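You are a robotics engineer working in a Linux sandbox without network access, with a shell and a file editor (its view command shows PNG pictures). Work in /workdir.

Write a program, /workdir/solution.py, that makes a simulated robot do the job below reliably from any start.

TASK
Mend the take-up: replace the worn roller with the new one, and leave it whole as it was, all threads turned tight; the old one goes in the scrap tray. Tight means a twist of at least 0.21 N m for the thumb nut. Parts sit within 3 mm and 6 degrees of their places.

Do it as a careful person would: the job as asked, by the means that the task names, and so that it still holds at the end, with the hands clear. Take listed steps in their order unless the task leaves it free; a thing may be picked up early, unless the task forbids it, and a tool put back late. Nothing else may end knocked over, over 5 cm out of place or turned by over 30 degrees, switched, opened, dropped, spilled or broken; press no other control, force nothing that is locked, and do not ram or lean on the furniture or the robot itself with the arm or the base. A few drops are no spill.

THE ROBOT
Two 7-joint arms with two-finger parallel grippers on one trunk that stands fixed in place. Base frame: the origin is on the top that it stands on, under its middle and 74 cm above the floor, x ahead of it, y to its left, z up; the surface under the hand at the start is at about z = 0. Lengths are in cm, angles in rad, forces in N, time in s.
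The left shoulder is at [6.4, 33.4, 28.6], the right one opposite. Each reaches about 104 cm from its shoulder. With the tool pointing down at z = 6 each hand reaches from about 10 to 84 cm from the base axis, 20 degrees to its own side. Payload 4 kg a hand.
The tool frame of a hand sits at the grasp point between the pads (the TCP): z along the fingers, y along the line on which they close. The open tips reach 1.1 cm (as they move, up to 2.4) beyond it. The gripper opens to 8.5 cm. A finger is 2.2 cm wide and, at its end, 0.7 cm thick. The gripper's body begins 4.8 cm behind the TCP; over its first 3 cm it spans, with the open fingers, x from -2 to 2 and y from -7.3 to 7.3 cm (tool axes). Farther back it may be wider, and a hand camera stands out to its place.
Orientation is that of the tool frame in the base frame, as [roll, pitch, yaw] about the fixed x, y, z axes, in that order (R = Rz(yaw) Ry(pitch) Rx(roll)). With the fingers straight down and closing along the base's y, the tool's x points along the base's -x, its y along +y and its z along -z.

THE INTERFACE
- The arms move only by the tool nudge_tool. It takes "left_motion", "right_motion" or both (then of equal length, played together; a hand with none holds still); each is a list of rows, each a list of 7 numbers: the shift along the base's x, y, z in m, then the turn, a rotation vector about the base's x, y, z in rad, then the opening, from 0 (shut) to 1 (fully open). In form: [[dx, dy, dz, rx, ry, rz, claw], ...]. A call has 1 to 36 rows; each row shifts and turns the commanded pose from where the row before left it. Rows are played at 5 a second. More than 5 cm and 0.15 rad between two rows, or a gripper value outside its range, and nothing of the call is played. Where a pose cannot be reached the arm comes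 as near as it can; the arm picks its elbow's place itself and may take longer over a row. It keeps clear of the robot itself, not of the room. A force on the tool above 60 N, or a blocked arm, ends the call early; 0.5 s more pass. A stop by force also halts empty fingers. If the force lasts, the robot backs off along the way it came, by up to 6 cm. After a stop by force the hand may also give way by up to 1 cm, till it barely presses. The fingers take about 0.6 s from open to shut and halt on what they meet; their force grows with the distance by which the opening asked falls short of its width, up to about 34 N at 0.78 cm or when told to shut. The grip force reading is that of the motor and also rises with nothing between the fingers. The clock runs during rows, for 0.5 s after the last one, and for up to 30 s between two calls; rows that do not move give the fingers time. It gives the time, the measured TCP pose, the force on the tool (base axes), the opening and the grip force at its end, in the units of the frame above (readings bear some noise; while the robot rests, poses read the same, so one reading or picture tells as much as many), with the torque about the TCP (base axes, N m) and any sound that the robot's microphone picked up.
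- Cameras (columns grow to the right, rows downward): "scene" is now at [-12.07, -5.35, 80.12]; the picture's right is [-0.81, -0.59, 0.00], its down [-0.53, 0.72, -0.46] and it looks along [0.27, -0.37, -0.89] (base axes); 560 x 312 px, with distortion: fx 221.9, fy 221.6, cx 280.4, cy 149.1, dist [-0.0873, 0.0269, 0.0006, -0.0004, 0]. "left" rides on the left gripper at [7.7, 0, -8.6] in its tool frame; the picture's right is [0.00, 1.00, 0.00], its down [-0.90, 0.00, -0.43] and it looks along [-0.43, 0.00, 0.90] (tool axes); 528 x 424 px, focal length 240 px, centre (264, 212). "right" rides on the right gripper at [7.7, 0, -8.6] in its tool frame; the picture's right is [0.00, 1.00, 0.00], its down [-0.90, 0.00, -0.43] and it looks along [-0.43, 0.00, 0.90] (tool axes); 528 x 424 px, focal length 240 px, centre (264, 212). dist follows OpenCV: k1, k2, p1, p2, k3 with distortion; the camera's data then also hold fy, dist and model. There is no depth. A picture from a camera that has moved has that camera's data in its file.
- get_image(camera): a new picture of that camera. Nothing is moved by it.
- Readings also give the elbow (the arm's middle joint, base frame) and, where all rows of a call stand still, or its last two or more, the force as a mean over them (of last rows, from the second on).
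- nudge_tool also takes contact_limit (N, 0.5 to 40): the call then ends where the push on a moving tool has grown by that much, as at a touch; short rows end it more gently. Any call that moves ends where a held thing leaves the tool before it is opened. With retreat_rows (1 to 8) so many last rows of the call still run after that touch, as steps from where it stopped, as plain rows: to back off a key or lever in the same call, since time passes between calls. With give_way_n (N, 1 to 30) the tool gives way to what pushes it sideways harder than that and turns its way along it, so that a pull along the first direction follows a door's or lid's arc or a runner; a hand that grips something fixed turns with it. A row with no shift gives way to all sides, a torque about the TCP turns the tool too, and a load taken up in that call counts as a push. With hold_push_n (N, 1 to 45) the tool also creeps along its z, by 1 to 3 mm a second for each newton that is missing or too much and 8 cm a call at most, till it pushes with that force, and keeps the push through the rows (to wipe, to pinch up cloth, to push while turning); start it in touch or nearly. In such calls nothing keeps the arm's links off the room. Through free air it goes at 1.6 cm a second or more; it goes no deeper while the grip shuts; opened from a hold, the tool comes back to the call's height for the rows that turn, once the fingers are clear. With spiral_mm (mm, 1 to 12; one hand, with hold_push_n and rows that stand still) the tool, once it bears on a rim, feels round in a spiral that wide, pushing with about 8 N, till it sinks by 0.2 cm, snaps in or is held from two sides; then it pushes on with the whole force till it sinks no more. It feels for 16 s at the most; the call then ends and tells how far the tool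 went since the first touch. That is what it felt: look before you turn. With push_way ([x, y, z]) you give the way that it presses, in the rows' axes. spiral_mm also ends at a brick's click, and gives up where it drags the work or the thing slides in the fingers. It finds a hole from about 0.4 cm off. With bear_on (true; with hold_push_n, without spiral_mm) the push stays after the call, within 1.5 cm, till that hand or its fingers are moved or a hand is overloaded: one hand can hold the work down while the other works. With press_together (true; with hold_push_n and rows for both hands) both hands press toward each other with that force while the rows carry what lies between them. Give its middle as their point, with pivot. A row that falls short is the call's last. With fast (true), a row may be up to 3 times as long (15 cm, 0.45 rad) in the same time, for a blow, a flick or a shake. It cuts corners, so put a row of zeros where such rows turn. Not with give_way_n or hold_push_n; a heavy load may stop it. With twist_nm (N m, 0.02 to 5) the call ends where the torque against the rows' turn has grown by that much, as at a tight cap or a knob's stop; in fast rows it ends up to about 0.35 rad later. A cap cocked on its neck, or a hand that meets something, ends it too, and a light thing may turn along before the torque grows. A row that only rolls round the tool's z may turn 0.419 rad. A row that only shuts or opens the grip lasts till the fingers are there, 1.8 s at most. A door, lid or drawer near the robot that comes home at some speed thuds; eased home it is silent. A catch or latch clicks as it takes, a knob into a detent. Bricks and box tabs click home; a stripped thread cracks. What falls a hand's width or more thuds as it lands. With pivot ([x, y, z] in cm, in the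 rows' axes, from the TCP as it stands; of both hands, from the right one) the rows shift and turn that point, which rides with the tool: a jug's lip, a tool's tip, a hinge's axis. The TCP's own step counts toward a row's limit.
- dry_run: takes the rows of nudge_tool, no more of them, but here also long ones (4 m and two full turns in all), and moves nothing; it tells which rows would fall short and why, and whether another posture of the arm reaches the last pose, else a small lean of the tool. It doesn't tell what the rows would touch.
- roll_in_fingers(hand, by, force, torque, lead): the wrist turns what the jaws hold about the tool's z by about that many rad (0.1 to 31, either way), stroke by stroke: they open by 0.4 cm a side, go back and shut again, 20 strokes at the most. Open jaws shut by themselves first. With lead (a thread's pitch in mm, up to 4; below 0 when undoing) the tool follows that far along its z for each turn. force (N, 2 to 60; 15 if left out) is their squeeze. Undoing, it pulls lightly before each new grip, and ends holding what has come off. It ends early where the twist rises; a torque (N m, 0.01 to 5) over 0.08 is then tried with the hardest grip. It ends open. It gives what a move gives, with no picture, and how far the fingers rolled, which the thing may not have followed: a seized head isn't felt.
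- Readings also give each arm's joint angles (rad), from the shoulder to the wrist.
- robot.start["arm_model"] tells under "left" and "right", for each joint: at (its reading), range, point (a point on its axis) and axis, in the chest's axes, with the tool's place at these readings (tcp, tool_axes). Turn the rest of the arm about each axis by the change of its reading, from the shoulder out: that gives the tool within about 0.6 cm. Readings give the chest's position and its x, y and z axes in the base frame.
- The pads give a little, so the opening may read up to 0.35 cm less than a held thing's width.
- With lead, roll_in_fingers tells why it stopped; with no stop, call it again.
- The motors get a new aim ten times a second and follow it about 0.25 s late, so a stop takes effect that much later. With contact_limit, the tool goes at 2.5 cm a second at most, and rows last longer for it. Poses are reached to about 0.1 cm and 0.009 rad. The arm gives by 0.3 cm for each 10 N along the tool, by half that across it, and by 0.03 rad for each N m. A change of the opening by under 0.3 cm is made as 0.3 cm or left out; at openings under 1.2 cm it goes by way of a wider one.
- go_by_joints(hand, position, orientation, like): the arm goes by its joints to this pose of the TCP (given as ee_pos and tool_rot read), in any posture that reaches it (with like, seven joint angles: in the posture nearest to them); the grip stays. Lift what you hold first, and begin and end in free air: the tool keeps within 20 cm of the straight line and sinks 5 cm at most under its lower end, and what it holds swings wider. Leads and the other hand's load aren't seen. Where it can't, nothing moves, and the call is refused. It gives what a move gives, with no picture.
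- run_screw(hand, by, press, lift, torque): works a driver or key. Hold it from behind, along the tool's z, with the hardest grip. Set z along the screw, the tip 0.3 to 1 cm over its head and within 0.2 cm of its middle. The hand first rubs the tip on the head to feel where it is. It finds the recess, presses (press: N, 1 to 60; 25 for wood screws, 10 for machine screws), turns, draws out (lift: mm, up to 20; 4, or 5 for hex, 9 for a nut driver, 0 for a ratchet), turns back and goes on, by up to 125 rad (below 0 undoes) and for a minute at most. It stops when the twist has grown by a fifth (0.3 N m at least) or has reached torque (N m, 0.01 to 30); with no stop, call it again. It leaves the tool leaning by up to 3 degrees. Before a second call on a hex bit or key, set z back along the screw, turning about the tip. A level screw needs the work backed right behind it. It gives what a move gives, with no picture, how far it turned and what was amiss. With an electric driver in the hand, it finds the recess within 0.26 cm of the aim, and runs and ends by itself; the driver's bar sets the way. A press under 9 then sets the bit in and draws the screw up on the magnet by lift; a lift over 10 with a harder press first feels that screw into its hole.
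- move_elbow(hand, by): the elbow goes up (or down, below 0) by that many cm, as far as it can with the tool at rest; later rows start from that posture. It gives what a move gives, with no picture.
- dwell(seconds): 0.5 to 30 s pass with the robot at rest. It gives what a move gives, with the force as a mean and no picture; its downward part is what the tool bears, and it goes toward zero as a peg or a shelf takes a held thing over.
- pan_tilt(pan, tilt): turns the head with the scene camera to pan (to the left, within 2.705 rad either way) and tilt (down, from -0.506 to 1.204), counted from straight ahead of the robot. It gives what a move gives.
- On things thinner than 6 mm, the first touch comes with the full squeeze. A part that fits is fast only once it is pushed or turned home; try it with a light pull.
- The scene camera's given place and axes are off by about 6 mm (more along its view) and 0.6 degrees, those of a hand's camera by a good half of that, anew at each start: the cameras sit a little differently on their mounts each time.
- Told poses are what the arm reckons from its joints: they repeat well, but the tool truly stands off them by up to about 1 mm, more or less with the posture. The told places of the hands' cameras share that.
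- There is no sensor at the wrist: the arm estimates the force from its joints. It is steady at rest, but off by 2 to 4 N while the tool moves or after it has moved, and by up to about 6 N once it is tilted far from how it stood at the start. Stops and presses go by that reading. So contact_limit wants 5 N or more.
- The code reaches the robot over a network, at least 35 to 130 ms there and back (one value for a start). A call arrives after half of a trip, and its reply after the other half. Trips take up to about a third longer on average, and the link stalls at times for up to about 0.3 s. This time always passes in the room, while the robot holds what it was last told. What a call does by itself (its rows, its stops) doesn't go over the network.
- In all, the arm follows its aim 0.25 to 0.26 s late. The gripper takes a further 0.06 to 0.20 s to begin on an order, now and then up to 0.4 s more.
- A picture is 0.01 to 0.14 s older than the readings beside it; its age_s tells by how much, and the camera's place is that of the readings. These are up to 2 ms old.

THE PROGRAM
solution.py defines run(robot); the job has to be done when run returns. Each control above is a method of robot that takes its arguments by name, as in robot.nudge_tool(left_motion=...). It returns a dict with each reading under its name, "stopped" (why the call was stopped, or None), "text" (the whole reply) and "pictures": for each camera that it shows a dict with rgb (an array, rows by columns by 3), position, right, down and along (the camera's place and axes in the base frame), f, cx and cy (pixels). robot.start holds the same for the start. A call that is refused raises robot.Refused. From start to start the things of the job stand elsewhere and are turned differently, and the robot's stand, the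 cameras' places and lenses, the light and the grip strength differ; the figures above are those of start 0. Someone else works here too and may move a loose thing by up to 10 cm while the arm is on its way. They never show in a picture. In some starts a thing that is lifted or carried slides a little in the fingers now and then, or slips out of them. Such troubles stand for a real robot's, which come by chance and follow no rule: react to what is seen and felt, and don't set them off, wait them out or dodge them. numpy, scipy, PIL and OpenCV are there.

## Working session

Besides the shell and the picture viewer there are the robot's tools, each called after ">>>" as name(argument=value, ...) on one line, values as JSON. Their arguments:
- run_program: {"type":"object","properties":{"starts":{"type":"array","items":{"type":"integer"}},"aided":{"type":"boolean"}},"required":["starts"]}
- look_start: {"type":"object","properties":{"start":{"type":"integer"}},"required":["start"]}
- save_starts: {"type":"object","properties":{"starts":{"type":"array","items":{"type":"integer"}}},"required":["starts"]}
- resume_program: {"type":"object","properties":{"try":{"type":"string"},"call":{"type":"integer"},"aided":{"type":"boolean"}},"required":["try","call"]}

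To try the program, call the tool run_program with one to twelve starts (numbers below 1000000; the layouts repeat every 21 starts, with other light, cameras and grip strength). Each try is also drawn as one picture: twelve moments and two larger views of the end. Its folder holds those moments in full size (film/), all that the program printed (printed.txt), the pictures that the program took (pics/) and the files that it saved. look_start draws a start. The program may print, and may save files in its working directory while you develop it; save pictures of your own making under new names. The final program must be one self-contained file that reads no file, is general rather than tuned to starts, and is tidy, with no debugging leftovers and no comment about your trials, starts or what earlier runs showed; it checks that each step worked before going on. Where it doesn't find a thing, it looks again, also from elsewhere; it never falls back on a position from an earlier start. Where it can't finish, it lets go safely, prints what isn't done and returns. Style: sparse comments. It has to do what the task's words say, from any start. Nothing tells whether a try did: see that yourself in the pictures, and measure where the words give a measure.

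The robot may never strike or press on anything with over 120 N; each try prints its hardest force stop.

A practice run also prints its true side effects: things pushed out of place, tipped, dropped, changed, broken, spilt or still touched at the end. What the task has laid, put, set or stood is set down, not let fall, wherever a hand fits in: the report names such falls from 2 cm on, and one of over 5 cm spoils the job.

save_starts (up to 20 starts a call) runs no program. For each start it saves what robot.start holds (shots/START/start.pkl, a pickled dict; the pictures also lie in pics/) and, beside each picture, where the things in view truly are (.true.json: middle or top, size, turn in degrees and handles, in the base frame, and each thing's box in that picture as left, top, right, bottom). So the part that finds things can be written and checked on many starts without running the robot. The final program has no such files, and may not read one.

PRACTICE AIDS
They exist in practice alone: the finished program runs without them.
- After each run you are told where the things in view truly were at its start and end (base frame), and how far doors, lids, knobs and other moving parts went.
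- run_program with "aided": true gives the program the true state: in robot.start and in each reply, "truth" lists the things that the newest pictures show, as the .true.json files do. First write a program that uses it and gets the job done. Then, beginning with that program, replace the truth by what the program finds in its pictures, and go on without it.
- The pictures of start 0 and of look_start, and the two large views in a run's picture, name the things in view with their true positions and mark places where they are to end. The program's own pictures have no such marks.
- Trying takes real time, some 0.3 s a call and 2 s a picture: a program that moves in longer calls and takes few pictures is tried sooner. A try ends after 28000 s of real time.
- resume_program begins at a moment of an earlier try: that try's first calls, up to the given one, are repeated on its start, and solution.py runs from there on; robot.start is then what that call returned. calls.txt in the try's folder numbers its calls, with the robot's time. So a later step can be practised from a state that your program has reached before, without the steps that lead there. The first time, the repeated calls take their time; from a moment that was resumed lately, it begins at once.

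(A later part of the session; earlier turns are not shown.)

View /tmp/b.png

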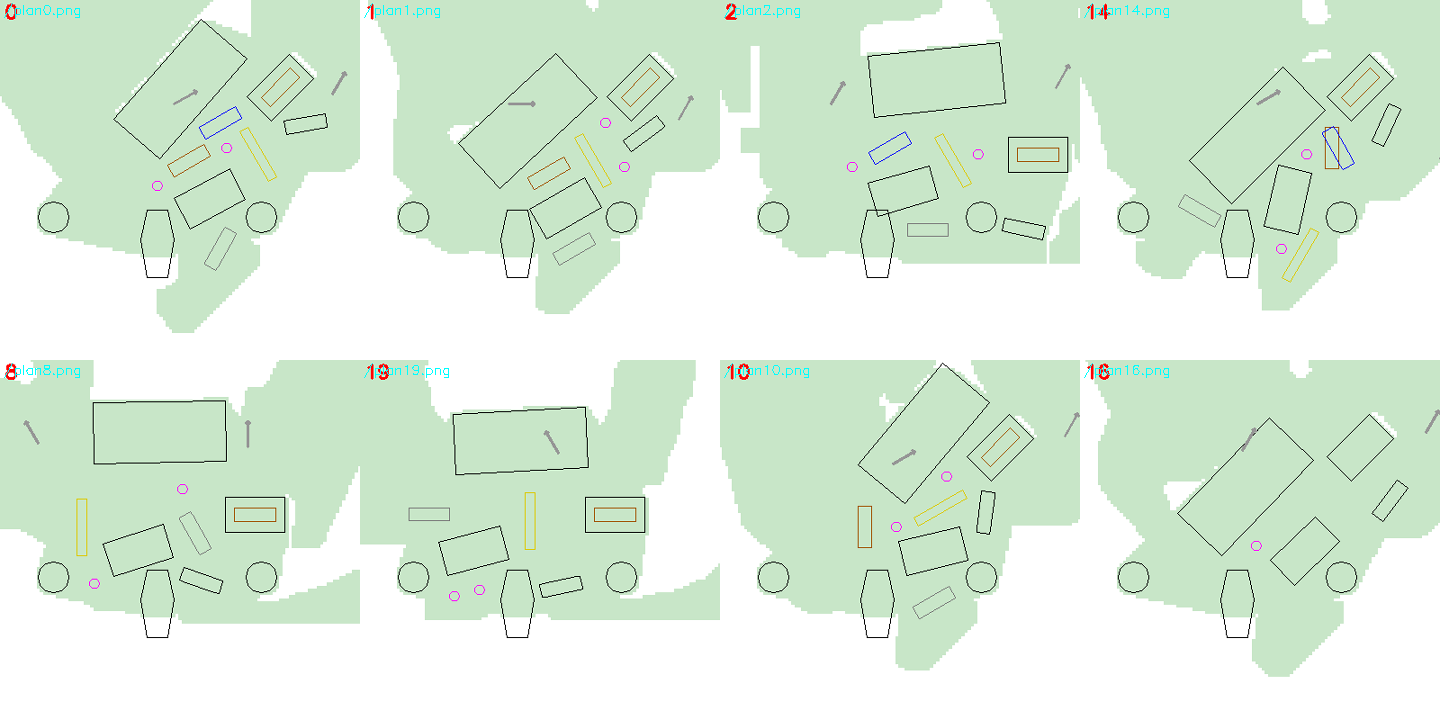

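```bash
cd /workdir && wc -l src/*.py dev/*.py && cat src/a_geometry.py src/b_models.py
```

```text
   172 src/a_geometry.py
   161 src/b_models.py
   207 src/c_vision.py
   233 src/d_arm.py
   257 src/e_cell.py
   391 src/f_job.py
    59 dev/ba.py
    59 dev/debug.py
    14 dev/e1.py
    20 dev/e2.py
    26 dev/e3.py
     9 dev/e4.py
    43 dev/e5.py
    34 dev/e6.py
    50 dev/lib0.py
    11 dev/meas.py
    44 dev/offline.py
    21 dev/shapes_par.py
    20 dev/t_plan.py
    16 dev/t_start.py
    32 dev/top.py
    22 dev/up.py
    64 dev/vis0.py
    67 dev/x1.py
     3 dev/x2.py
  2035 total
"""Mend the take-up: swap its worn roller for the new one. Lengths are in cm."""
import copy
import functools
import itertools

import cv2
import numpy as np
from scipy.spatial import ConvexHull
from scipy.spatial.transform import Rotation

UP = np.array([0.0, 0.0, 1.0])


class Trouble(Exception):
    """A step did not work out."""


class Setback(Trouble):
    """A try at a step did not work out, and another one may."""


# ---------------------------------------------------------------- poses and solids

def pose(at=(0, 0, 0), turn=(0, 0, 0)):
    T = np.eye(4)
    T[:3, :3] = Rotation.from_rotvec(np.array(turn, float)).as_matrix()
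    T[:3, 3] = at
    return T


def flat(x, y, z=0.0, yaw=0.0):
    return pose((x, y, z), (0, 0, yaw))


def inv(T):
    return np.linalg.inv(T)


def carry(T, points):
    return points @ T[:3, :3].T + T[:3, 3]


def heading(T):
    return np.arctan2(T[1, 0], T[0, 0])


def rotvec(R):
    return Rotation.from_matrix(R[..., :3, :3]).as_rotvec()


def wrap(angle, period=2 * np.pi):
    return (angle + period / 2) % period - period / 2


def unit(v):
    return v / np.maximum(np.linalg.norm(v, axis=-1, keepdims=True), 1e-9)


def gap(A, B):
    return np.linalg.norm(A[:3, 3] - B[:3, 3])


def raised(T, by):
    return pose(UP * by) @ T


class Solid:
    """A convex piece: its corners, face planes and edges."""

    def __init__(self, corners, colour=None, drawn=True):
        self.corners, self.colour, self.drawn = np.array(corners, float), colour, drawn
        self.middle = self.corners.mean(0)
        self.radius = np.linalg.norm(self.corners - self.middle, axis=1).max()
        hull = ConvexHull(self.corners)
        self.planes = np.unique(hull.equations.round(5) + 0.0, axis=0)
        self.edges = []
        for i, j in itertools.product(range(len(hull.simplices) if drawn else 0), range(3)):
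            k = hull.neighbors[i, j]
            n, m = hull.equations[i, :3], hull.equations[k, :3]
            if i < k and n @ m < 0.9999:
                a, b = self.corners[np.delete(hull.simplices[i], j)]
                self.edges.append((a, b, n, m))


def corners(x, y, z):
    return np.array(list(itertools.product(x, y, z)), float)


def box(x, y, z, colour=None, drawn=True):
    return Solid(corners(x, y, z), colour, drawn)


def ring(radius, count=24):
    a = np.arange(count) * 2 * np.pi / count
    return np.stack([np.cos(a), np.sin(a)], 1) * np.reshape(radius, (-1, 1))


def rod(axis, span, radius, colour=None, at=(0, 0, 0), drawn=True, sides=24):
    ends = [np.insert(ring(radius, sides), axis, s, axis=1) for s in span]
    return Solid(np.vstack(ends) + at, colour, drawn)


def limb(a, b, radius):
    ball = radius * unit(np.delete(corners(*[(-1, 0, 1)] * 3), 13, axis=0))
    return Solid(np.vstack([a + ball, b + ball]), drawn=False)


def loop(points, normal):
    """Edges of a closed outline that is drawn on a face."""
    return [(a, b, np.array(normal, float), None) for a, b in zip(points, np.roll(points, -1, 0))]


def circle(x, y, z, radius, side=1):
    return loop(np.insert(ring(radius, 16), 2, 0, axis=1) + (x, y, z), UP * side)


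class Shape:
    """Solids, with points along their edges for matching to pictures."""

    def __init__(self, solids, outlines=(), spacing=0.25):
        self.solids, self.outlines = solids, list(outlines)
        self.colours = np.array([s.colour or "" for s in solids])
        self.corners = np.vstack([s.corners for s in solids])
        self.low, self.high = self.corners.min(0), self.corners.max(0)
        rows = []
        for a, b, n, m in [e for s in solids for e in s.edges] + self.outlines:
            count = int(np.ceil(np.linalg.norm(b - a) / spacing))
            crease = m is None or n @ m < 0.8
            for t in (np.arange(count) + 0.5) / count:
                rows.append(np.r_[a + t * (b - a), unit(b - a), n, n if m is None else m, crease])
        self.rows = np.array(rows).reshape(-1, 13)

    def edges_from(self, eye):
        """Points and directions of the edges that face an eye at this place."""
        r = self.rows
        sight = unit(eye - r[:, :3])
        a, b = (sight * r[:, 6:9]).sum(1) > 0, (sight * r[:, 9:12]).sum(1) > 0
        keep = np.where(r[:, 12] > 0, a | b, a != b)
        return r[keep, :3], r[keep, 3:6]

    def depth(self, eye, points, shrink=0.0):
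        """Where the sight lines to the points first meet each solid (1 is at the point)."""
        first, sight = np.full((len(self.solids), len(points)), np.inf), points - eye
        lines = unit(sight)
        for row, s in zip(first, self.solids):
            to_middle = s.middle - eye
            near = np.flatnonzero(to_middle @ to_middle - (lines @ to_middle) ** 2 < (s.radius + 0.1) ** 2)
            start = s.planes[:, :3] @ eye + s.planes[:, 3] + shrink
            slope = sight[near] @ s.planes[:, :3].T
            t = -start / np.where(np.abs(slope) < 1e-9, 1e-9, slope)
            enter = np.where(slope < -1e-9, t, 0).max(1)
            hit = enter < np.where(slope >= -1e-9, t, np.inf).min(1)
            row[near[hit]] = enter[hit]
        return first

    def distance(self, points, within):
        """A lower bound of each point's distance, close where it is under `within`."""
        d = np.linalg.norm(np.maximum(np.maximum(self.low - points, points - self.high), 0), axis=-1)
        near = d < within
        if near.any():
            p = points[near]
            exact = np.min([(p @ s.planes[:, :3].T + s.planes[:, 3]).max(-1) for s in self.solids], 0)
            d[near] = np.where(d[near] > 0, np.maximum(d[near], exact), exact)
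        return d


def joined(members):
    """One shape out of several, each at its pose."""
    solids = [Solid(carry(T, s.corners), s.colour, s.drawn) for shape, T in members for s in shape.solids]
    outlines = [(carry(T, a), carry(T, b), T[:3, :3] @ n, None)
                for shape, T in members for a, b, n, _ in shape.outlines]
    return Shape(solids, outlines)


# ---------------------------------------------------------------- what things look like

STUD_X, STUD_TOP, POST_TOP, PITCH, THREAD = 7.5, 12.9, 10.1, 0.15, 0.85


def frame_shape():
    solids = [box((-10, 10), (-5.47, 5.47), (0, 1.57), "green")]
    for s in (-1, 1):
        post = [corners((s * 6.6, s * 8.4), (-3, 3), (1.57, 9.1)),
                corners((s * 6.83, s * 8.4), (-3, 3), (POST_TOP,))]
        solids += [Solid(np.vstack(post), "green"),
                   rod(2, (POST_TOP, STUD_TOP - 0.05), 0.37, None, (s * STUD_X, 0, 0))]
        for t in (-1, 1):
            lip = [corners((s * 5.55, s * 6.6), (t * 2.15, t * 3), (1.57, 8.8)),
                   corners((s * 5.55, s * 6.6), (t * 2.45, t * 3), (9.75,))]
            solids.append(Solid(np.vstack(lip), "green"))
    return Shape(solids)


def roller_shape(colour):
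    solids = [Solid(np.vstack([corners((s * 5.33, s * 6.55), (-2.11, 2.11), (-1.91, 1.91)),
                               corners((s * 5.33, s * 6.55), (-1.91, 1.91), (-2.11, 2.11))]), "cream")
              for s in (-1, 1)]
    if colour == "brown":
        solids += [rod(0, (s * 1.73, s * 4.95), 1.9, colour) for s in (-1, 1)]
        solids.append(rod(0, (-1.73, 1.73), 1.8, "cream"))
    else:
        solids.append(rod(0, (-4.95, 4.95), 1.9, colour))
    return Shape(solids)


def bar_shape():
    holes = [e for s in (-1, 1) for t in (-1, 1) for e in circle(s * STUD_X, 0, t * 0.6, 0.5, t)]
    return Shape([box((-9, 9), (-1.49, 1.49), (-0.6, 0.6), "yellow")], holes)


def nut_shape():
    star = ring(1.57 - 0.09 * np.cos(np.arange(48) * np.pi / 3), 48)
    outlines = loop(np.insert(star, 2, 1.1, axis=1), UP) + loop(np.insert(star, 2, -0.4, axis=1), -UP)
    outlines += circle(0, 0, 1.1, 0.4) + circle(0, 0, -1.1, 0.4, -1)
    return Shape([rod(2, (-0.4, 1.1), 1.5, "dark", drawn=False), rod(2, (-1.1, -0.4), 0.8, "yellow")],
                 outlines, spacing=0.15)


def tray_shape():
    foot, rim = corners((-1, 1), (-1, 1), (0,)) * (9.1, 5.1, 1), corners((-1, 1), (-1, 1), (1,)) * (9.5, 5.5, 2.8)
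    walls = [np.vstack([foot[side], rim[side]]) for side in ([0, 1], [2, 3], [0, 2], [1, 3])]
    return Shape([Solid(np.vstack([w, w - 0.3 * np.sign(w) * (1, 1, 0)]), "red") for w in walls]
                 + [box((-9, 9), (-5, 5), (0, 0.4), "red", drawn=False)])


def leaflet_shape():
    """A card that leans on its strut, with the three boldest of its figures."""
    card = pose((0, -9.65, 0), (np.radians(63.1), 0, 0))
    sheet = carry(card, corners((-21, 21), (0, 29.7), (0,)))
    figures = [((-18.5, -11.5), (16.5, 21.5)), ((-8.5, 3.5), (3, 10)), ((6, 19.3), (3, 10.5))]
    solids = [Solid(carry(card, corners(x, y, (0, 0.02))), "ink", drawn=False) for x, y in figures]
    solids += [Solid(carry(card, corners((8.5, 17), (5.3, 8), (0, 0.04))), "yellow", drawn=False),
               Solid(np.vstack([sheet, corners((-21, 21), (9.65,), (0,))]), drawn=False)]
    return Shape(solids, loop(sheet[[0, 2, 3, 1]], card[:3, 2]), spacing=1.0)


def mast_shape():
    return Shape([rod(2, (0, 9), 5.2, at=(-1, 0, 0), drawn=False, sides=12),
                  box((-13, 8.4), (-3.2, 3.2), (8.8, 12.8), drawn=False),
                  limb(np.array([-1.5, 0, 12.6]), np.array([-15.5, 0, 73]), 2.6)])


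def tip_reach(width):
    """How far the finger tips stand beyond the TCP at this opening."""
    return 1.1 + 5.3 * (np.sqrt(1 - (width / 11.43 - 0.085) ** 2) - 0.752)


@functools.lru_cache(None)
def gripper_shape(width):
    w, tip = width / 2, tip_reach(width)
    palm = [corners((-1.6, 1.6), (-3.3, 3.3), (-5.2,)), np.insert(ring(3.9, 12), 2, -8.0, axis=1)]
    solids = [Solid(np.vstack(palm), drawn=False)]
    for s in (-1, 1):
        link = [(w + 0.1, tip - 3.9), (w + 1.3, tip - 3.0), (w + 3.2, tip - 4.3), (6.3, -8), (0.6, -8)]
        solids += [box((-1.15, 1.15), (s * w, s * (w + 1.2)), (tip - 3.9, tip), drawn=False),
                   Solid([(x, s * y, z) for x in (-1.95, 1.95) for y, z in link], drawn=False)]
    return Shape(solids)


def hand_balls(width):
    """The hand, its camera and the wrist as balls: x, y, z, radius in the tool frame."""
    w, tip = width / 2, tip_reach(width)
    balls = [(0, 0, -9, 4.0), (0, 0, -13, 4.5), (0, 0, -18, 4.6), (0, 0, -24, 4.8), (0, 0, -31, 5.5),
             (7.6, 0, -9.8, 1.7), (-4.2, 0, -8.8, 1.6), (-4.2, 0, -11, 1.6)]
    for s in (-1, 1):
        balls += [(x, s * (w + 0.4), tip - back, 0.4 + 0.1 * (back > 1))
                  for x in (-0.7, 0.7) for back in (0.4, 1.5, 2.6)]
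        balls += [(0, s * (w + 1.7), tip - 4.9, 1.7), (0, s * 4.6, -7, 1.9)]
    return np.array(balls)


DOWN = np.diag([1.0, -1.0, -1.0])


def tool_pose(at, yaw, pitch=0.0):
    """Fingers down and the camera toward yaw; pitch lifts the camera's side."""
    T = flat(*at, yaw)
    T[:3, :3] = T[:3, :3] @ DOWN
    return T @ pose(turn=(0, pitch, 0))


def grasps(yaws, leans, pitches, backs, height=0.0):
    """Tool poses in a part's frame (angles in degrees), and how far back each is from the best one."""
    options = list(itertools.product(np.radians(yaws), np.radians(leans), np.radians(pitches), backs))
    poses = [pose(UP * height, (lean, 0, 0)) @ tool_pose((0, 0, 0), yaw, pitch) @ pose(-back * UP)
             for yaw, lean, pitch, back in options]
    return np.array(poses), np.array([back - backs[0] for *_, back in options])


class Thing:
    """A thing on the bench. Its pose T is in the base frame, or in its holder's if it has one."""

    def __init__(self, name, shape, period=np.pi, tumbles=()):
        self.name, self.shape, self.period = name, shape, period
        turns = [pose(turn=(angle, 0, 0)) for angle in (0, *tumbles)]
        self.attitudes = [raised(T, -carry(T, shape.corners)[:, 2].min()) for T in turns]
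        counts = np.ceil((shape.high - shape.low) / 2.5).astype(int) + 1
        self.bulk = corners(*[np.linspace(*span) for span in zip(shape.low, shape.high, counts)])
        self.size = np.linalg.norm((shape.high - shape.low)[:2])
        self.T = self.holder = None

    @property
    def where(self):
        return self.T if self.holder is None else self.holder.where @ self.T

    def put(self, where, holder=None):
        self.T, self.holder = where if holder is None else inv(holder.where) @ where, holder


class Part(Thing):
    """A part of the take-up. Its middle is at the entry height when it meets the frame from above."""

    def __init__(self, name, shape, width, holds, seat, entry, **options):
        super().__init__(name, shape, **options)
        self.width, (self.grasps, self.grasp_costs), self.seat, self.entry = width, holds, seat, entry
        self.booked = None


def roller(name, colour, height):
    holds = grasps((0, 180), (0, -12, 12, -24, 24), (0, -8, 8, -16, 16, -25, 25, -35, 35), (1.3, 1.7))
    return Part(name, roller_shape(colour), 3.75, holds, flat(0, 0, height), POST_TOP + 2.1)


def bridge_bar():
    holds = grasps((0, 180), (0,), (0, -12, 12, -24, 24), (2.0, 2.3, 2.6))
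    return Part("bridge bar", bar_shape(), 3.0, holds, flat(0, 0, POST_TOP + 0.6), STUD_TOP + 0.6)


def thumb_nut(name, end):
    pitches = [s * p for p in (0, 20, 35, 45, 55, 90, 125, 135, 145, 180) for s in (-1, 1)][1:-1]
    holds = grasps(range(0, 360, 30), (0,), pitches, (1.4, 1.8, 2.2, 2.6), height=0.35)
    return Part(name, nut_shape(), 3.15, holds, flat(end * STUD_X, 0, POST_TOP + 2.3), STUD_TOP + 1.1,
                period=np.pi / 4, tumbles=(np.pi / 2, np.pi))
```

```bash
cd /workdir && cat src/c_vision.py src/d_arm.py
```

```text
# ---------------------------------------------------------------- seeing

# Lightness, red over green and green over blue (the bench top has 1, 0, 0), then their tolerances.
COLOURS = {"yellow": ((0.95, 0.24, 0.70), (0.70, 0.25, 0.42)),
           "green": ((0.55, -0.20, 0.05), (0.50, 0.13, 0.16)),
           "red": ((0.68, 1.05, -0.03), (0.70, 0.60, 0.30)),
           "blue": ((0.80, -0.58, -0.28), (0.80, 0.42, 0.26)),
           "dark": ((0.33, 0.02, -0.04), (0.33, 0.16, 0.20)),
           "brown": ((0.48, 0.27, 0.15), (0.40, 0.20, 0.16)),
           "ink": ((0.35, -0.10, 0.05), (0.35, 0.70, 0.60)),
           "bench": ((1.1, 0.0, 0.0), (0.75, 0.11, 0.11)),
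           "cream": ((1.25, 0.04, 0.08), (0.80, 0.09, 0.055))}


def colour_signs(rgb):
    """For each colour a map from -1 (not there) to 1; "shiny" is where the light changes fast."""
    smooth = cv2.GaussianBlur(rgb.astype(np.float32), (0, 0), 0.8) + 4
    light = smooth.mean(2)
    plain = (np.ptp(smooth, axis=2) < 0.3 * light) & (light >= np.percentile(light, 40))
    r, g, b = (smooth / np.median(smooth[plain] if plain.any() else smooth[0], 0)).transpose(2, 0, 1)
    light = (r + g + b) / 3
    tint = np.dstack([light, (r - g) / light, (g - b) / light])
    signs = {name: 3 - 3 * np.linalg.norm((tint - middle) / spread, axis=2)
             for name, (middle, spread) in COLOURS.items()}
    signs["shiny"] = cv2.morphologyEx(np.log(light), cv2.MORPH_GRADIENT, np.ones((7, 7))) / 0.1 - 2
    return {name: np.clip(sign, -1, 1).astype(np.float32) for name, sign in signs.items()}


def sample(image, uv, method=cv2.INTER_LINEAR):
    uv = uv.astype(np.float32)
    return cv2.remap(image, uv[..., 0], uv[..., 1], method, borderMode=cv2.BORDER_REPLICATE)


class Shot:
    """A picture freed of distortion. Screens are (shape, pose) pairs that may hide things in it."""

    STEP = 4

    def __init__(self, picture, screens, fix):
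        self.f, self.centre = picture["f"], np.array([picture["cx"], picture["cy"]]) - 0.5
        rgb = np.asarray(picture["rgb"])
        if picture.get("dist") is not None:
            lens, ideal = (np.array([[self.f, 0, self.centre[0]], [0, fy, self.centre[1]], [0, 0, 1]])
                           for fy in (picture["fy"], self.f))
            rgb = cv2.undistort(rgb, lens, np.array(picture["dist"], float), None, ideal)
        axes = np.array([picture["right"], picture["down"], picture["along"]]).T
        self.told = pose(picture["position"], rotvec(axes))
        self.camera = self.told @ fix
        self.size = np.array(rgb.shape[1::-1])
        self.tone = cv2.GaussianBlur(np.sqrt(rgb.astype(np.float32) / 255 + 0.02), (0, 0), 0.7)
        self.signs = colour_signs(rgb)
        self.grid = np.dstack(np.meshgrid(*[np.arange(0, n + self.STEP, self.STEP) for n in self.size]))
        self.robot = np.full(self.grid.shape[:2], np.inf)
        self.robot = cv2.erode(self.depths(screens), np.ones((3, 3)))

    def project(self, points, camera=None):
        p = carry(inv(self.camera if camera is None else camera), points)
        return p[..., :2] / np.maximum(p[..., 2:], 0.5) * self.f + self.centre, p[..., 2]

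    def layers(self, shape, T):
        """The depth of each solid of a shape on the coarse grid of pixels."""
        rays = np.insert((self.grid.reshape(-1, 2) - self.centre) / self.f, 2, 1, axis=1)
        to_shape = inv(T) @ self.camera
        return shape.depth(to_shape[:3, 3], carry(to_shape, rays)).reshape(-1, *self.grid.shape[:2])

    def depths(self, screens):
        return np.min([self.robot] + [self.layers(*screen).min(0) for screen in screens], 0)

    def shows(self, uv, depth, nearest):
        inside = (depth > 2) & (uv > 4).all(-1) & (uv < self.size - 5).all(-1)
        cell = np.rint(np.clip(uv, 0, self.size - 1) / self.STEP).astype(int)
        return inside & (depth < nearest[cell[..., 1], cell[..., 0]])

    def edges(self, shape, T, screens):
        """The shape's edge points that should show, their pixels and the normals there."""
        eye = self.camera[:3, 3]
        local, along = shape.edges_from(carry(inv(T), eye))
        points = carry(T, local)
        uv, depth = self.project(points)
        tangent = self.project(carry(T, local + 0.01 * along))[0] - uv
        seen = self.shows(uv, depth, self.robot) & (np.linalg.norm(tangent, axis=1) * depth > 0.0025 * self.f)
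        for other, place in [(shape, T), *screens]:
            shrink, slack = (0.03, 0.12) if other is shape else (-0.03, 0.25)
            first = other.depth(carry(inv(place), eye), carry(inv(place), points[seen]), shrink).min(0)
            seen[seen] = first > 1 - slack / depth[seen]
        return local[seen], uv[seen], unit(tangent[seen])[:, ::-1] * (-1, 1)

    def nearest_edges(self, uv, normals, reach):
        """How far along each normal the likeliest edge lies, and how strong it is."""
        steps = np.arange(-reach - 1, reach + 1.01, 0.5)
        line = uv[:, None] + steps[:, None] * normals[:, None]
        sideways = normals[:, None, ::-1] * (1, -1)
        profile = sum(sample(self.tone, line + s * sideways, cv2.INTER_CUBIC) for s in (-1, 0, 1)) / 3
        slope = np.linalg.norm(profile[:, 2:] - profile[:, :-2], axis=2)
        before, here, after, steps = slope[:, :-2], slope[:, 1:-1], slope[:, 2:], steps[2:-2]
        strength = np.where((here >= before) & (here > after), np.minimum(here / 0.1, 1), 0)
        best = np.arange(len(uv)), (strength * np.exp(-0.5 * (steps / (0.6 * reach)) ** 2)).argmax(1)
        peak = 0.25 * (before - after)[best] / np.minimum((before - 2 * here + after)[best], -1e-6)
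        return steps[best[1]] + np.clip(peak, -0.25, 0.25), strength[best]

    def likeness(self, shape, T, screens):
        """From 0 to 1: how well outline and colours bear out a shape at this pose."""
        _, uv, normals = self.edges(shape, T, screens)
        if len(uv) < 0.1 * len(shape.rows):
            return 0.0
        offset, strength = self.nearest_edges(uv, normals, 2)
        outline = (np.exp(-0.5 * offset ** 2) * np.minimum(strength / 0.25, 1)).mean()
        layers = self.layers(shape, T)
        seen = self.shows(self.grid, layers.min(0), self.depths(screens))
        votes = [self.signs[c][v, u] for c, (u, v) in zip(shape.colours[layers.argmin(0)[seen]], self.grid[seen]) if c]
        return outline * min(1, 0.8 + 0.8 * np.mean(votes)) if votes else 0.0

    def candidates(self, thing, screens, around, radius, count=4):
        """Resting poses at which each colour of the thing shows in its place and not round it."""
        size = np.linalg.norm((thing.shape.high - thing.shape.low)[:2])
        cell, reach = np.clip(size / 40, 0.35, 1.0), radius + size / 2 + 2
        steps = np.arange(-reach, reach, cell)
        places = np.dstack(np.meshgrid(around[0] + steps, around[1] + steps))
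        nearest = self.depths(screens)

        @functools.lru_cache(None)
        def from_above(colour, height):
            uv, depth = self.project(np.insert(places, 2, height, axis=2))
            return sample(self.signs[colour], uv) * self.shows(uv, depth, nearest)

        def vote(colour, levels, yaw):
            total = 0.0
            for height, weights in levels.items():
                turn = cv2.getRotationMatrix2D((len(weights) // 2,) * 2, -np.degrees(yaw), 1)
                total += cv2.filter2D(from_above(colour, height), -1, cv2.warpAffine(weights, turn, weights.shape))
            return total

        found = []
        for rest in thing.attitudes:
            marks = top_view(thing.shape, rest, cell)
            period = thing.period if abs(rest[2, 2]) > 0.9 else 2 * np.pi
            yaws = np.arange(0, period, np.clip(4 * cell / size, 0.1, 0.5))
            scores = np.array([sum(share * (1 + vote(colour, inside, yaw)) * (1 - vote(colour, rim, yaw)) / 4
                                   for colour, share, inside, rim in marks) for yaw in yaws])
            score, turn = scores.max(0), yaws[scores.argmax(0)]
            peaks = (score == cv2.dilate(score, np.ones((5, 5)))) & (score > 0.33)
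            peaks &= np.linalg.norm(places - around[:2], axis=2) < radius
            found += [(s, flat(*p, 0, a) @ rest) for s, p, a in zip(score[peaks], places[peaks], turn[peaks])]
        return sorted(found, key=lambda f: -f[0])[:count]


def top_view(shape, T, cell):
    """For each colour seen from above: its share, then its cells and those round it, by height."""
    half = int(np.linalg.norm(np.maximum(-shape.low, shape.high)[:2]) / cell) + 5
    steps = np.arange(-half, half + 1) * cell
    ground = corners(steps, steps, (0,))[:, [1, 0, 2]]
    heights = 1e4 * (1 - shape.depth(carry(inv(T), 1e4 * UP), carry(inv(T), ground)))
    top = np.maximum(heights.max(0), -1).reshape(len(steps), -1)
    colours = shape.colours[heights.argmax(0)].reshape(top.shape)
    patches = {str(c): np.where(colours == c, top, -1) for c in np.unique(colours[top >= 0]) if c}
    total = sum(np.sqrt((patch >= 0).sum()) for patch in patches.values())

    def by_height(cells, height):
        level = np.round(height / (2 * cell)) * 2 * cell
        return {h: np.float32((cells & (level == h)) / cells.sum()) for h in np.unique(level[cells])}

    marks = []
    for colour, patch in patches.items():
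        near, far = (cv2.dilate(patch, np.ones((n, n))) for n in (3, 7))
        marks.append((colour, np.sqrt((patch >= 0).sum()) / total,
                      by_height(patch >= 0, patch), by_height((far >= 0) & (near < 0), far)))
    return marks


def refine(shape, T, shots, screens, spread, reaches=(7, 4, 2.5, 2), axes=np.eye(4), camera_spread=(1e-5,) * 6):
    """Fit a shape's edges to pictures. Returns its pose and a correction of the camera's.

    The spreads say how far each may be off: shifts, then turns, the shape's along the given axes.
    """
    middle = pose(T[:3, 3], rotvec(axes))
    spreads, x = np.r_[spread, camera_spread], np.zeros(12)
    cameras = [shot.camera for shot in shots]

    def placed(x):
        return middle @ pose(x[:3], x[3:6]) @ inv(middle) @ T, pose(x[6:9], x[9:])

    for reach in reaches:
        matches, weights = [], []
        for shot, camera in zip(shots, cameras):
            view = copy.copy(shot)
            view.camera = camera @ placed(x)[1]
            points, uv, normals = view.edges(shape, placed(x)[0], screens)
            if len(points):
                offset, strength = view.nearest_edges(uv, normals, reach)
                matches.append((shot, camera, points, uv + offset[:, None] * normals, normals))
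                weights.append(strength)
        if not matches:
            break

        def misses(x):
            place, fix = placed(x)
            return np.concatenate([((shot.project(carry(place, points), camera @ fix)[0] - uv) * normals).sum(1)
                                   for shot, camera, points, uv, normals in matches])

        slopes = (np.stack([misses(x + 1e-5 * e) for e in np.eye(12)], 1) - misses(x)[:, None]) / 1e-5
        for _ in range(4):
            miss = misses(x)
            weighted = slopes.T * np.concatenate(weights) / (1 + (miss / (0.25 * reach)) ** 2) / 1.5
            x -= np.linalg.solve(weighted @ slopes + np.diag(spreads ** -2), weighted @ miss + x / spreads ** 2)
    return placed(x)


# ---------------------------------------------------------------- moving an arm

FULL_OPENING = 8.5


def to_state(T):
    """Place, turn about the vertical and lean: straight lines in these keep a load level."""
    R = T[:3, :3] @ DOWN
    x, y, z, w = Rotation.from_matrix(R).as_quat()
    yaw = wrap(2 * np.arctan2(z, w))
    return np.r_[T[:3, 3], yaw, rotvec(flat(0, 0, 0, -yaw)[:3, :3] @ R)[:2]]


def to_poses(states):
    T = np.tile(np.eye(4), (len(states), 1, 1))
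    turn = Rotation.from_rotvec(states[:, 3:4] * UP)
    lean = Rotation.from_rotvec(np.c_[states[:, 4:], np.zeros(len(states))])
    T[:, :3, :3], T[:, :3, 3] = (turn * lean).as_matrix() @ DOWN, states[:, :3]
    return T


def between(a, b, step, turn):
    d = b - a
    angle = abs(d[3]) + np.linalg.norm(d[4:])
    count = int(np.ceil(max(np.linalg.norm(d[:3]) / step, angle / turn, 1e-6)))
    return a + d * np.linspace(0, 1, count + 1)[1:, None]


class Arm:
    def __init__(self, cell, side):
        self.cell, self.side = cell, side
        model = cell.robot.start["arm_model"][side]
        joints = np.array(model["point"])
        self.shoulder = np.array([*joints[0, :2], joints[1, 2]]) + cell.reading["chest position"]
        self.upper, self.fore, self.wrist = np.linalg.norm(
            np.diff([joints[1], joints[3], joints[5], model["tcp"]], axis=0), axis=1)
        self.column = Shape([rod(2, (0, 16), 4.9, at=self.shoulder * (1, 1, 0), drawn=False, sides=12),
                             limb(self.shoulder - 10 * UP, self.shoulder, 5.5)])
        self.claw = float(np.clip(self.width / FULL_OPENING, 0, 1))
        self.load = None
        self.camera_fix = np.eye(4)
        self.rest = self.tool

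    def read(self, name):
        return np.array(self.cell.reading[f"{self.side}_{name}"], float)

    @property
    def tool(self):
        return pose(self.read("ee_pos"), Rotation.from_euler("xyz", self.read("tool_rot")).as_rotvec())

    where = tool

    @property
    def width(self):
        return float(self.read("gripper_width"))

    def body(self, at_rest=False):
        T = self.rest if at_rest else self.tool
        elbow = self.posture(T[None])[0][0] if at_rest else self.read("elbow")
        wrist = carry(T, -self.wrist * UP)
        return Shape([limb(self.shoulder, elbow, 5.8), limb(elbow, wrist, 5.5),
                      limb(wrist, carry(T, -11 * UP), 5.0), limb(*carry(T, corners((0,), (-3.5, 3.5), (-3,))), 4.5),
                      limb(*carry(T, corners((3, 7.6), (0,), (-9.8,))), 2.0)])

    # ---- what the arm can do, reckoned for its elbow-up posture

    def posture(self, T):
        """Elbow, wrist and the slack (about cm) to the nearest joint limit, for each pose."""
        x, z = T[:, :3, 0], T[:, :3, 2]
        wrist = T[:, :3, 3] - self.wrist * z
        span = np.linalg.norm(wrist - self.shoulder, axis=1)
        along = unit(wrist - self.shoulder)
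        side = unit(np.cross(UP, along))
        foot = np.clip((span ** 2 + self.upper ** 2 - self.fore ** 2) / (2 * span), -self.upper, self.upper)
        elbow = (self.shoulder + along * foot[:, None]
                 + np.cross(along, side) * np.sqrt(self.upper ** 2 - foot ** 2)[:, None])
        fore = unit(wrist - elbow)
        hinge = unit(np.cross(fore, z))
        bend = np.arccos(np.clip((fore * z).sum(1), -1, 1))
        roll = np.arctan2((x * hinge).sum(1), (x * np.cross(z, hinge)).sum(1))
        swing = np.arctan2(along[:, 1], along[:, 0])
        slack = np.min([span - 25.2, self.upper + self.fore - 1.2 - span, 20 * (1.95 - bend), 20 * (bend - 0.2),
                        20 * (2.9 - np.abs(roll)), 20 * (2.9 - np.abs(swing)), 20 * (hinge * side).sum(1),
                        np.linalg.norm((wrist - self.shoulder)[:, :2], axis=1) - 15], 0)
        return elbow, wrist, slack

    def clearance(self, T, obstacles, width, load=None, table=True):
        """The least distance (up to 5) from hand, forearm and load to anything, for each pose."""
        balls = hand_balls(width)
        if load is not None:
            balls = np.vstack([balls, np.c_[load, np.zeros(len(load))]])
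        points = np.einsum("nij,mj->nmi", T[:, :3, :3], balls[:, :3]) + T[:, None, :3, 3]
        elbow, wrist, _ = self.posture(T)
        forearm = wrist[:, None] + (elbow - wrist)[:, None] * np.linspace(0.2, 1, 5)[:, None]
        points, radii = np.concatenate([points, forearm], 1), np.r_[balls[:, 3], [5.0] * 5]
        least = np.minimum((points[..., 2] - radii).min(1), 5) if table else np.full(len(T), 5.0)
        for shape, place in obstacles:
            least = np.minimum(least, (shape.distance(carry(inv(place), points), radii + 5) - radii).min(1))
        return least

    def own_load(self):
        return None if self.load is None else carry(self.load.T, self.load.bulk)

    # ---- playing rows

    def rows(self, poses, claw=None):
        """Rows through these poses from the first on, without piling up rounding errors."""
        poses = np.array(poses)
        shifts = np.diff((poses[:, :3, 3] - poses[0, :3, 3]).round(2), axis=0) / 100
        turns = rotvec(poses[1:, :3, :3] @ poses[:-1, :3, :3].transpose(0, 2, 1))
        return np.c_[shifts, turns, np.full(len(shifts), self.claw if claw is None else claw)].tolist()

    def still(self, count=1):
        return [[0.0] * 6 + [self.claw]] * count

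    def play(self, rows, **options):
        """True if all rows were played."""
        for i in range(0, len(rows), 36):
            reply = self.cell.call("nudge_tool", **{f"{self.side}_motion": rows[i:i + 36]}, **options)
            self.claw = rows[i:i + 36][-1][6]
            if self.load and (self.width < self.load.width - 1 or "left the tool" in (reply["stopped"] or "")):
                raise Setback(f"the {self.let_go().name} slipped out of the fingers")
            if reply["stopped"] or "out of reach" in reply["text"]:
                return False
        return True

    def let_go(self):
        part, self.load = self.load, None
        part.put(part.where)
        return part

    def set_opening(self, width):
        self.claw = float(np.clip(width / FULL_OPENING, 0, 1))
        self.play(self.still())

    def line(self, goal, step=2.0, start=None):
        a, b = to_state(self.tool if start is None else start), to_state(goal)
        b[3] = a[3] + wrap(b[3] - a[3])
        return self.rows(to_poses(np.vstack([a, between(a, b, step, 0.12)])))

    def slide(self, goal, step=2.0, **options):
        return self.play(self.line(goal, step), **options)

    def settle(self, goal, within=0.04, arm=2.0):
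        """Work the tool onto a pose; `arm` is how far from the TCP the error counts."""
        for _ in range(6):
            T = self.tool
            off = np.linalg.norm((goal[:3, 3] - T[:3, 3]) * (1, 1, 0.3))
            if off < within and arm * np.linalg.norm(rotvec(inv(T) @ goal)) < within:
                return
            self.play(self.line(goal, 1.0) + self.still())

    # ---- routes

    def routes(self, goal):
        """Clear routes to a pose as lists of states, the short and low ones first."""
        a, b = to_state(self.tool), to_state(goal)
        obstacles, load = self.cell.obstacles(self), self.own_load()
        width = max(self.width, self.claw * FULL_OPENING)

        def measure(states):
            T = to_poses(states)
            return np.stack([self.clearance(T, obstacles, width, load), self.posture(T)[2]])

        ends = np.stack([a, b])
        at_ends = measure(ends)

        @functools.lru_cache(None)
        def clear(p, q):
            states = between(np.array(p), np.array(q), 1.5, 0.1)
            away = np.linalg.norm(states[:, None, :3] - ends[:, :3], axis=2)
            allowed = (at_ends[:, None] - 0.2 + 0.1 * away).min(2)
            return (measure(states) >= np.minimum([[margin], [0.0]], allowed)).all()

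        rng, paths = np.random.default_rng(0), []
        for turns in (-1, 0, 1):
            end = b + 2 * np.pi * turns * np.eye(6)[3]
            if abs(end[3] - a[3]) > 2.6 * np.pi:
                continue
            paths.append([a, end])
            for z in [max(a[2], b[2]) + dz for dz in (0, 3, 6, 10, 14, 19, 25, 32) if max(a[2], b[2]) + dz < 50]:
                up, over = np.r_[a[:2], z, a[3:]], np.r_[end[:2], z, end[3:]]
                paths.append([a, up, over, end])
                for _ in range(70):
                    via = up + (over - up) * rng.uniform(0, 1)
                    via[:2] += rng.normal(0, 11, 2)
                    first, last = via.copy(), via.copy()
                    if rng.random() < 0.5:
                        first[3:], last[3:] = a[3:], end[3:]
                    paths.append([a, up, first, last, over, end])

        def cost(path):
            d = np.diff(path, axis=0)
            return (np.linalg.norm(d[:, :3] * (1, 1, 1.5), axis=1) + 4 * np.abs(d[:, 3])).sum() + 3 * len(path)

        paths.sort(key=cost)
        for margin in (2.0, 1.0):
            clear.cache_clear()
            for path in paths:
                if all(clear(tuple(p), tuple(q)) for p, q in zip(path, path[1:])):
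                    yield [p for i, p in enumerate(path) if i == 0 or np.abs(p - path[i - 1]).max() > 1e-3]

    def reaches(self, states):
        """Ask the robot whether the arm can go through these states."""
        fine = [states[:1]] + [between(p, q, 15, 0.7) for p, q in zip(states, states[1:])]
        rows = self.rows(to_poses(np.vstack(fine)))
        try:
            return "every row is in reach" in self.cell.robot.dry_run(**{f"{self.side}_motion": rows})["text"]
        except self.cell.robot.Refused:
            return False

    def go(self, goal, then=None):
        """Go to a pose round all obstacles; False, unmoved, if it or `then` is out of reach."""
        if gap(self.tool, goal) < 0.3 and np.linalg.norm(rotvec(inv(self.tool) @ goal)) < 0.02:
            return True
        for path in itertools.islice(self.routes(goal), 6):
            check = list(path)
            if then is not None:
                check.append(to_state(then))
                check[-1][3] = path[-1][3] + wrap(check[-1][3] - path[-1][3])
            if not self.reaches(check):
                continue
            states = [path[0]]
            for p, q in zip(path, path[1:]):
                leg = between(p, q, 3.0 if self.load else 4.0, 0.14)
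                before = leg[-2] if len(leg) > 1 else p
                states += [*leg[:-1], 0.3 * before + 0.7 * q, q, q]
            if not self.play(self.rows(to_poses(np.array(states)))) and gap(self.tool, goal) > 1:
                raise Setback(f"the {self.side} arm was stopped on its way")
            return True
        return False
```

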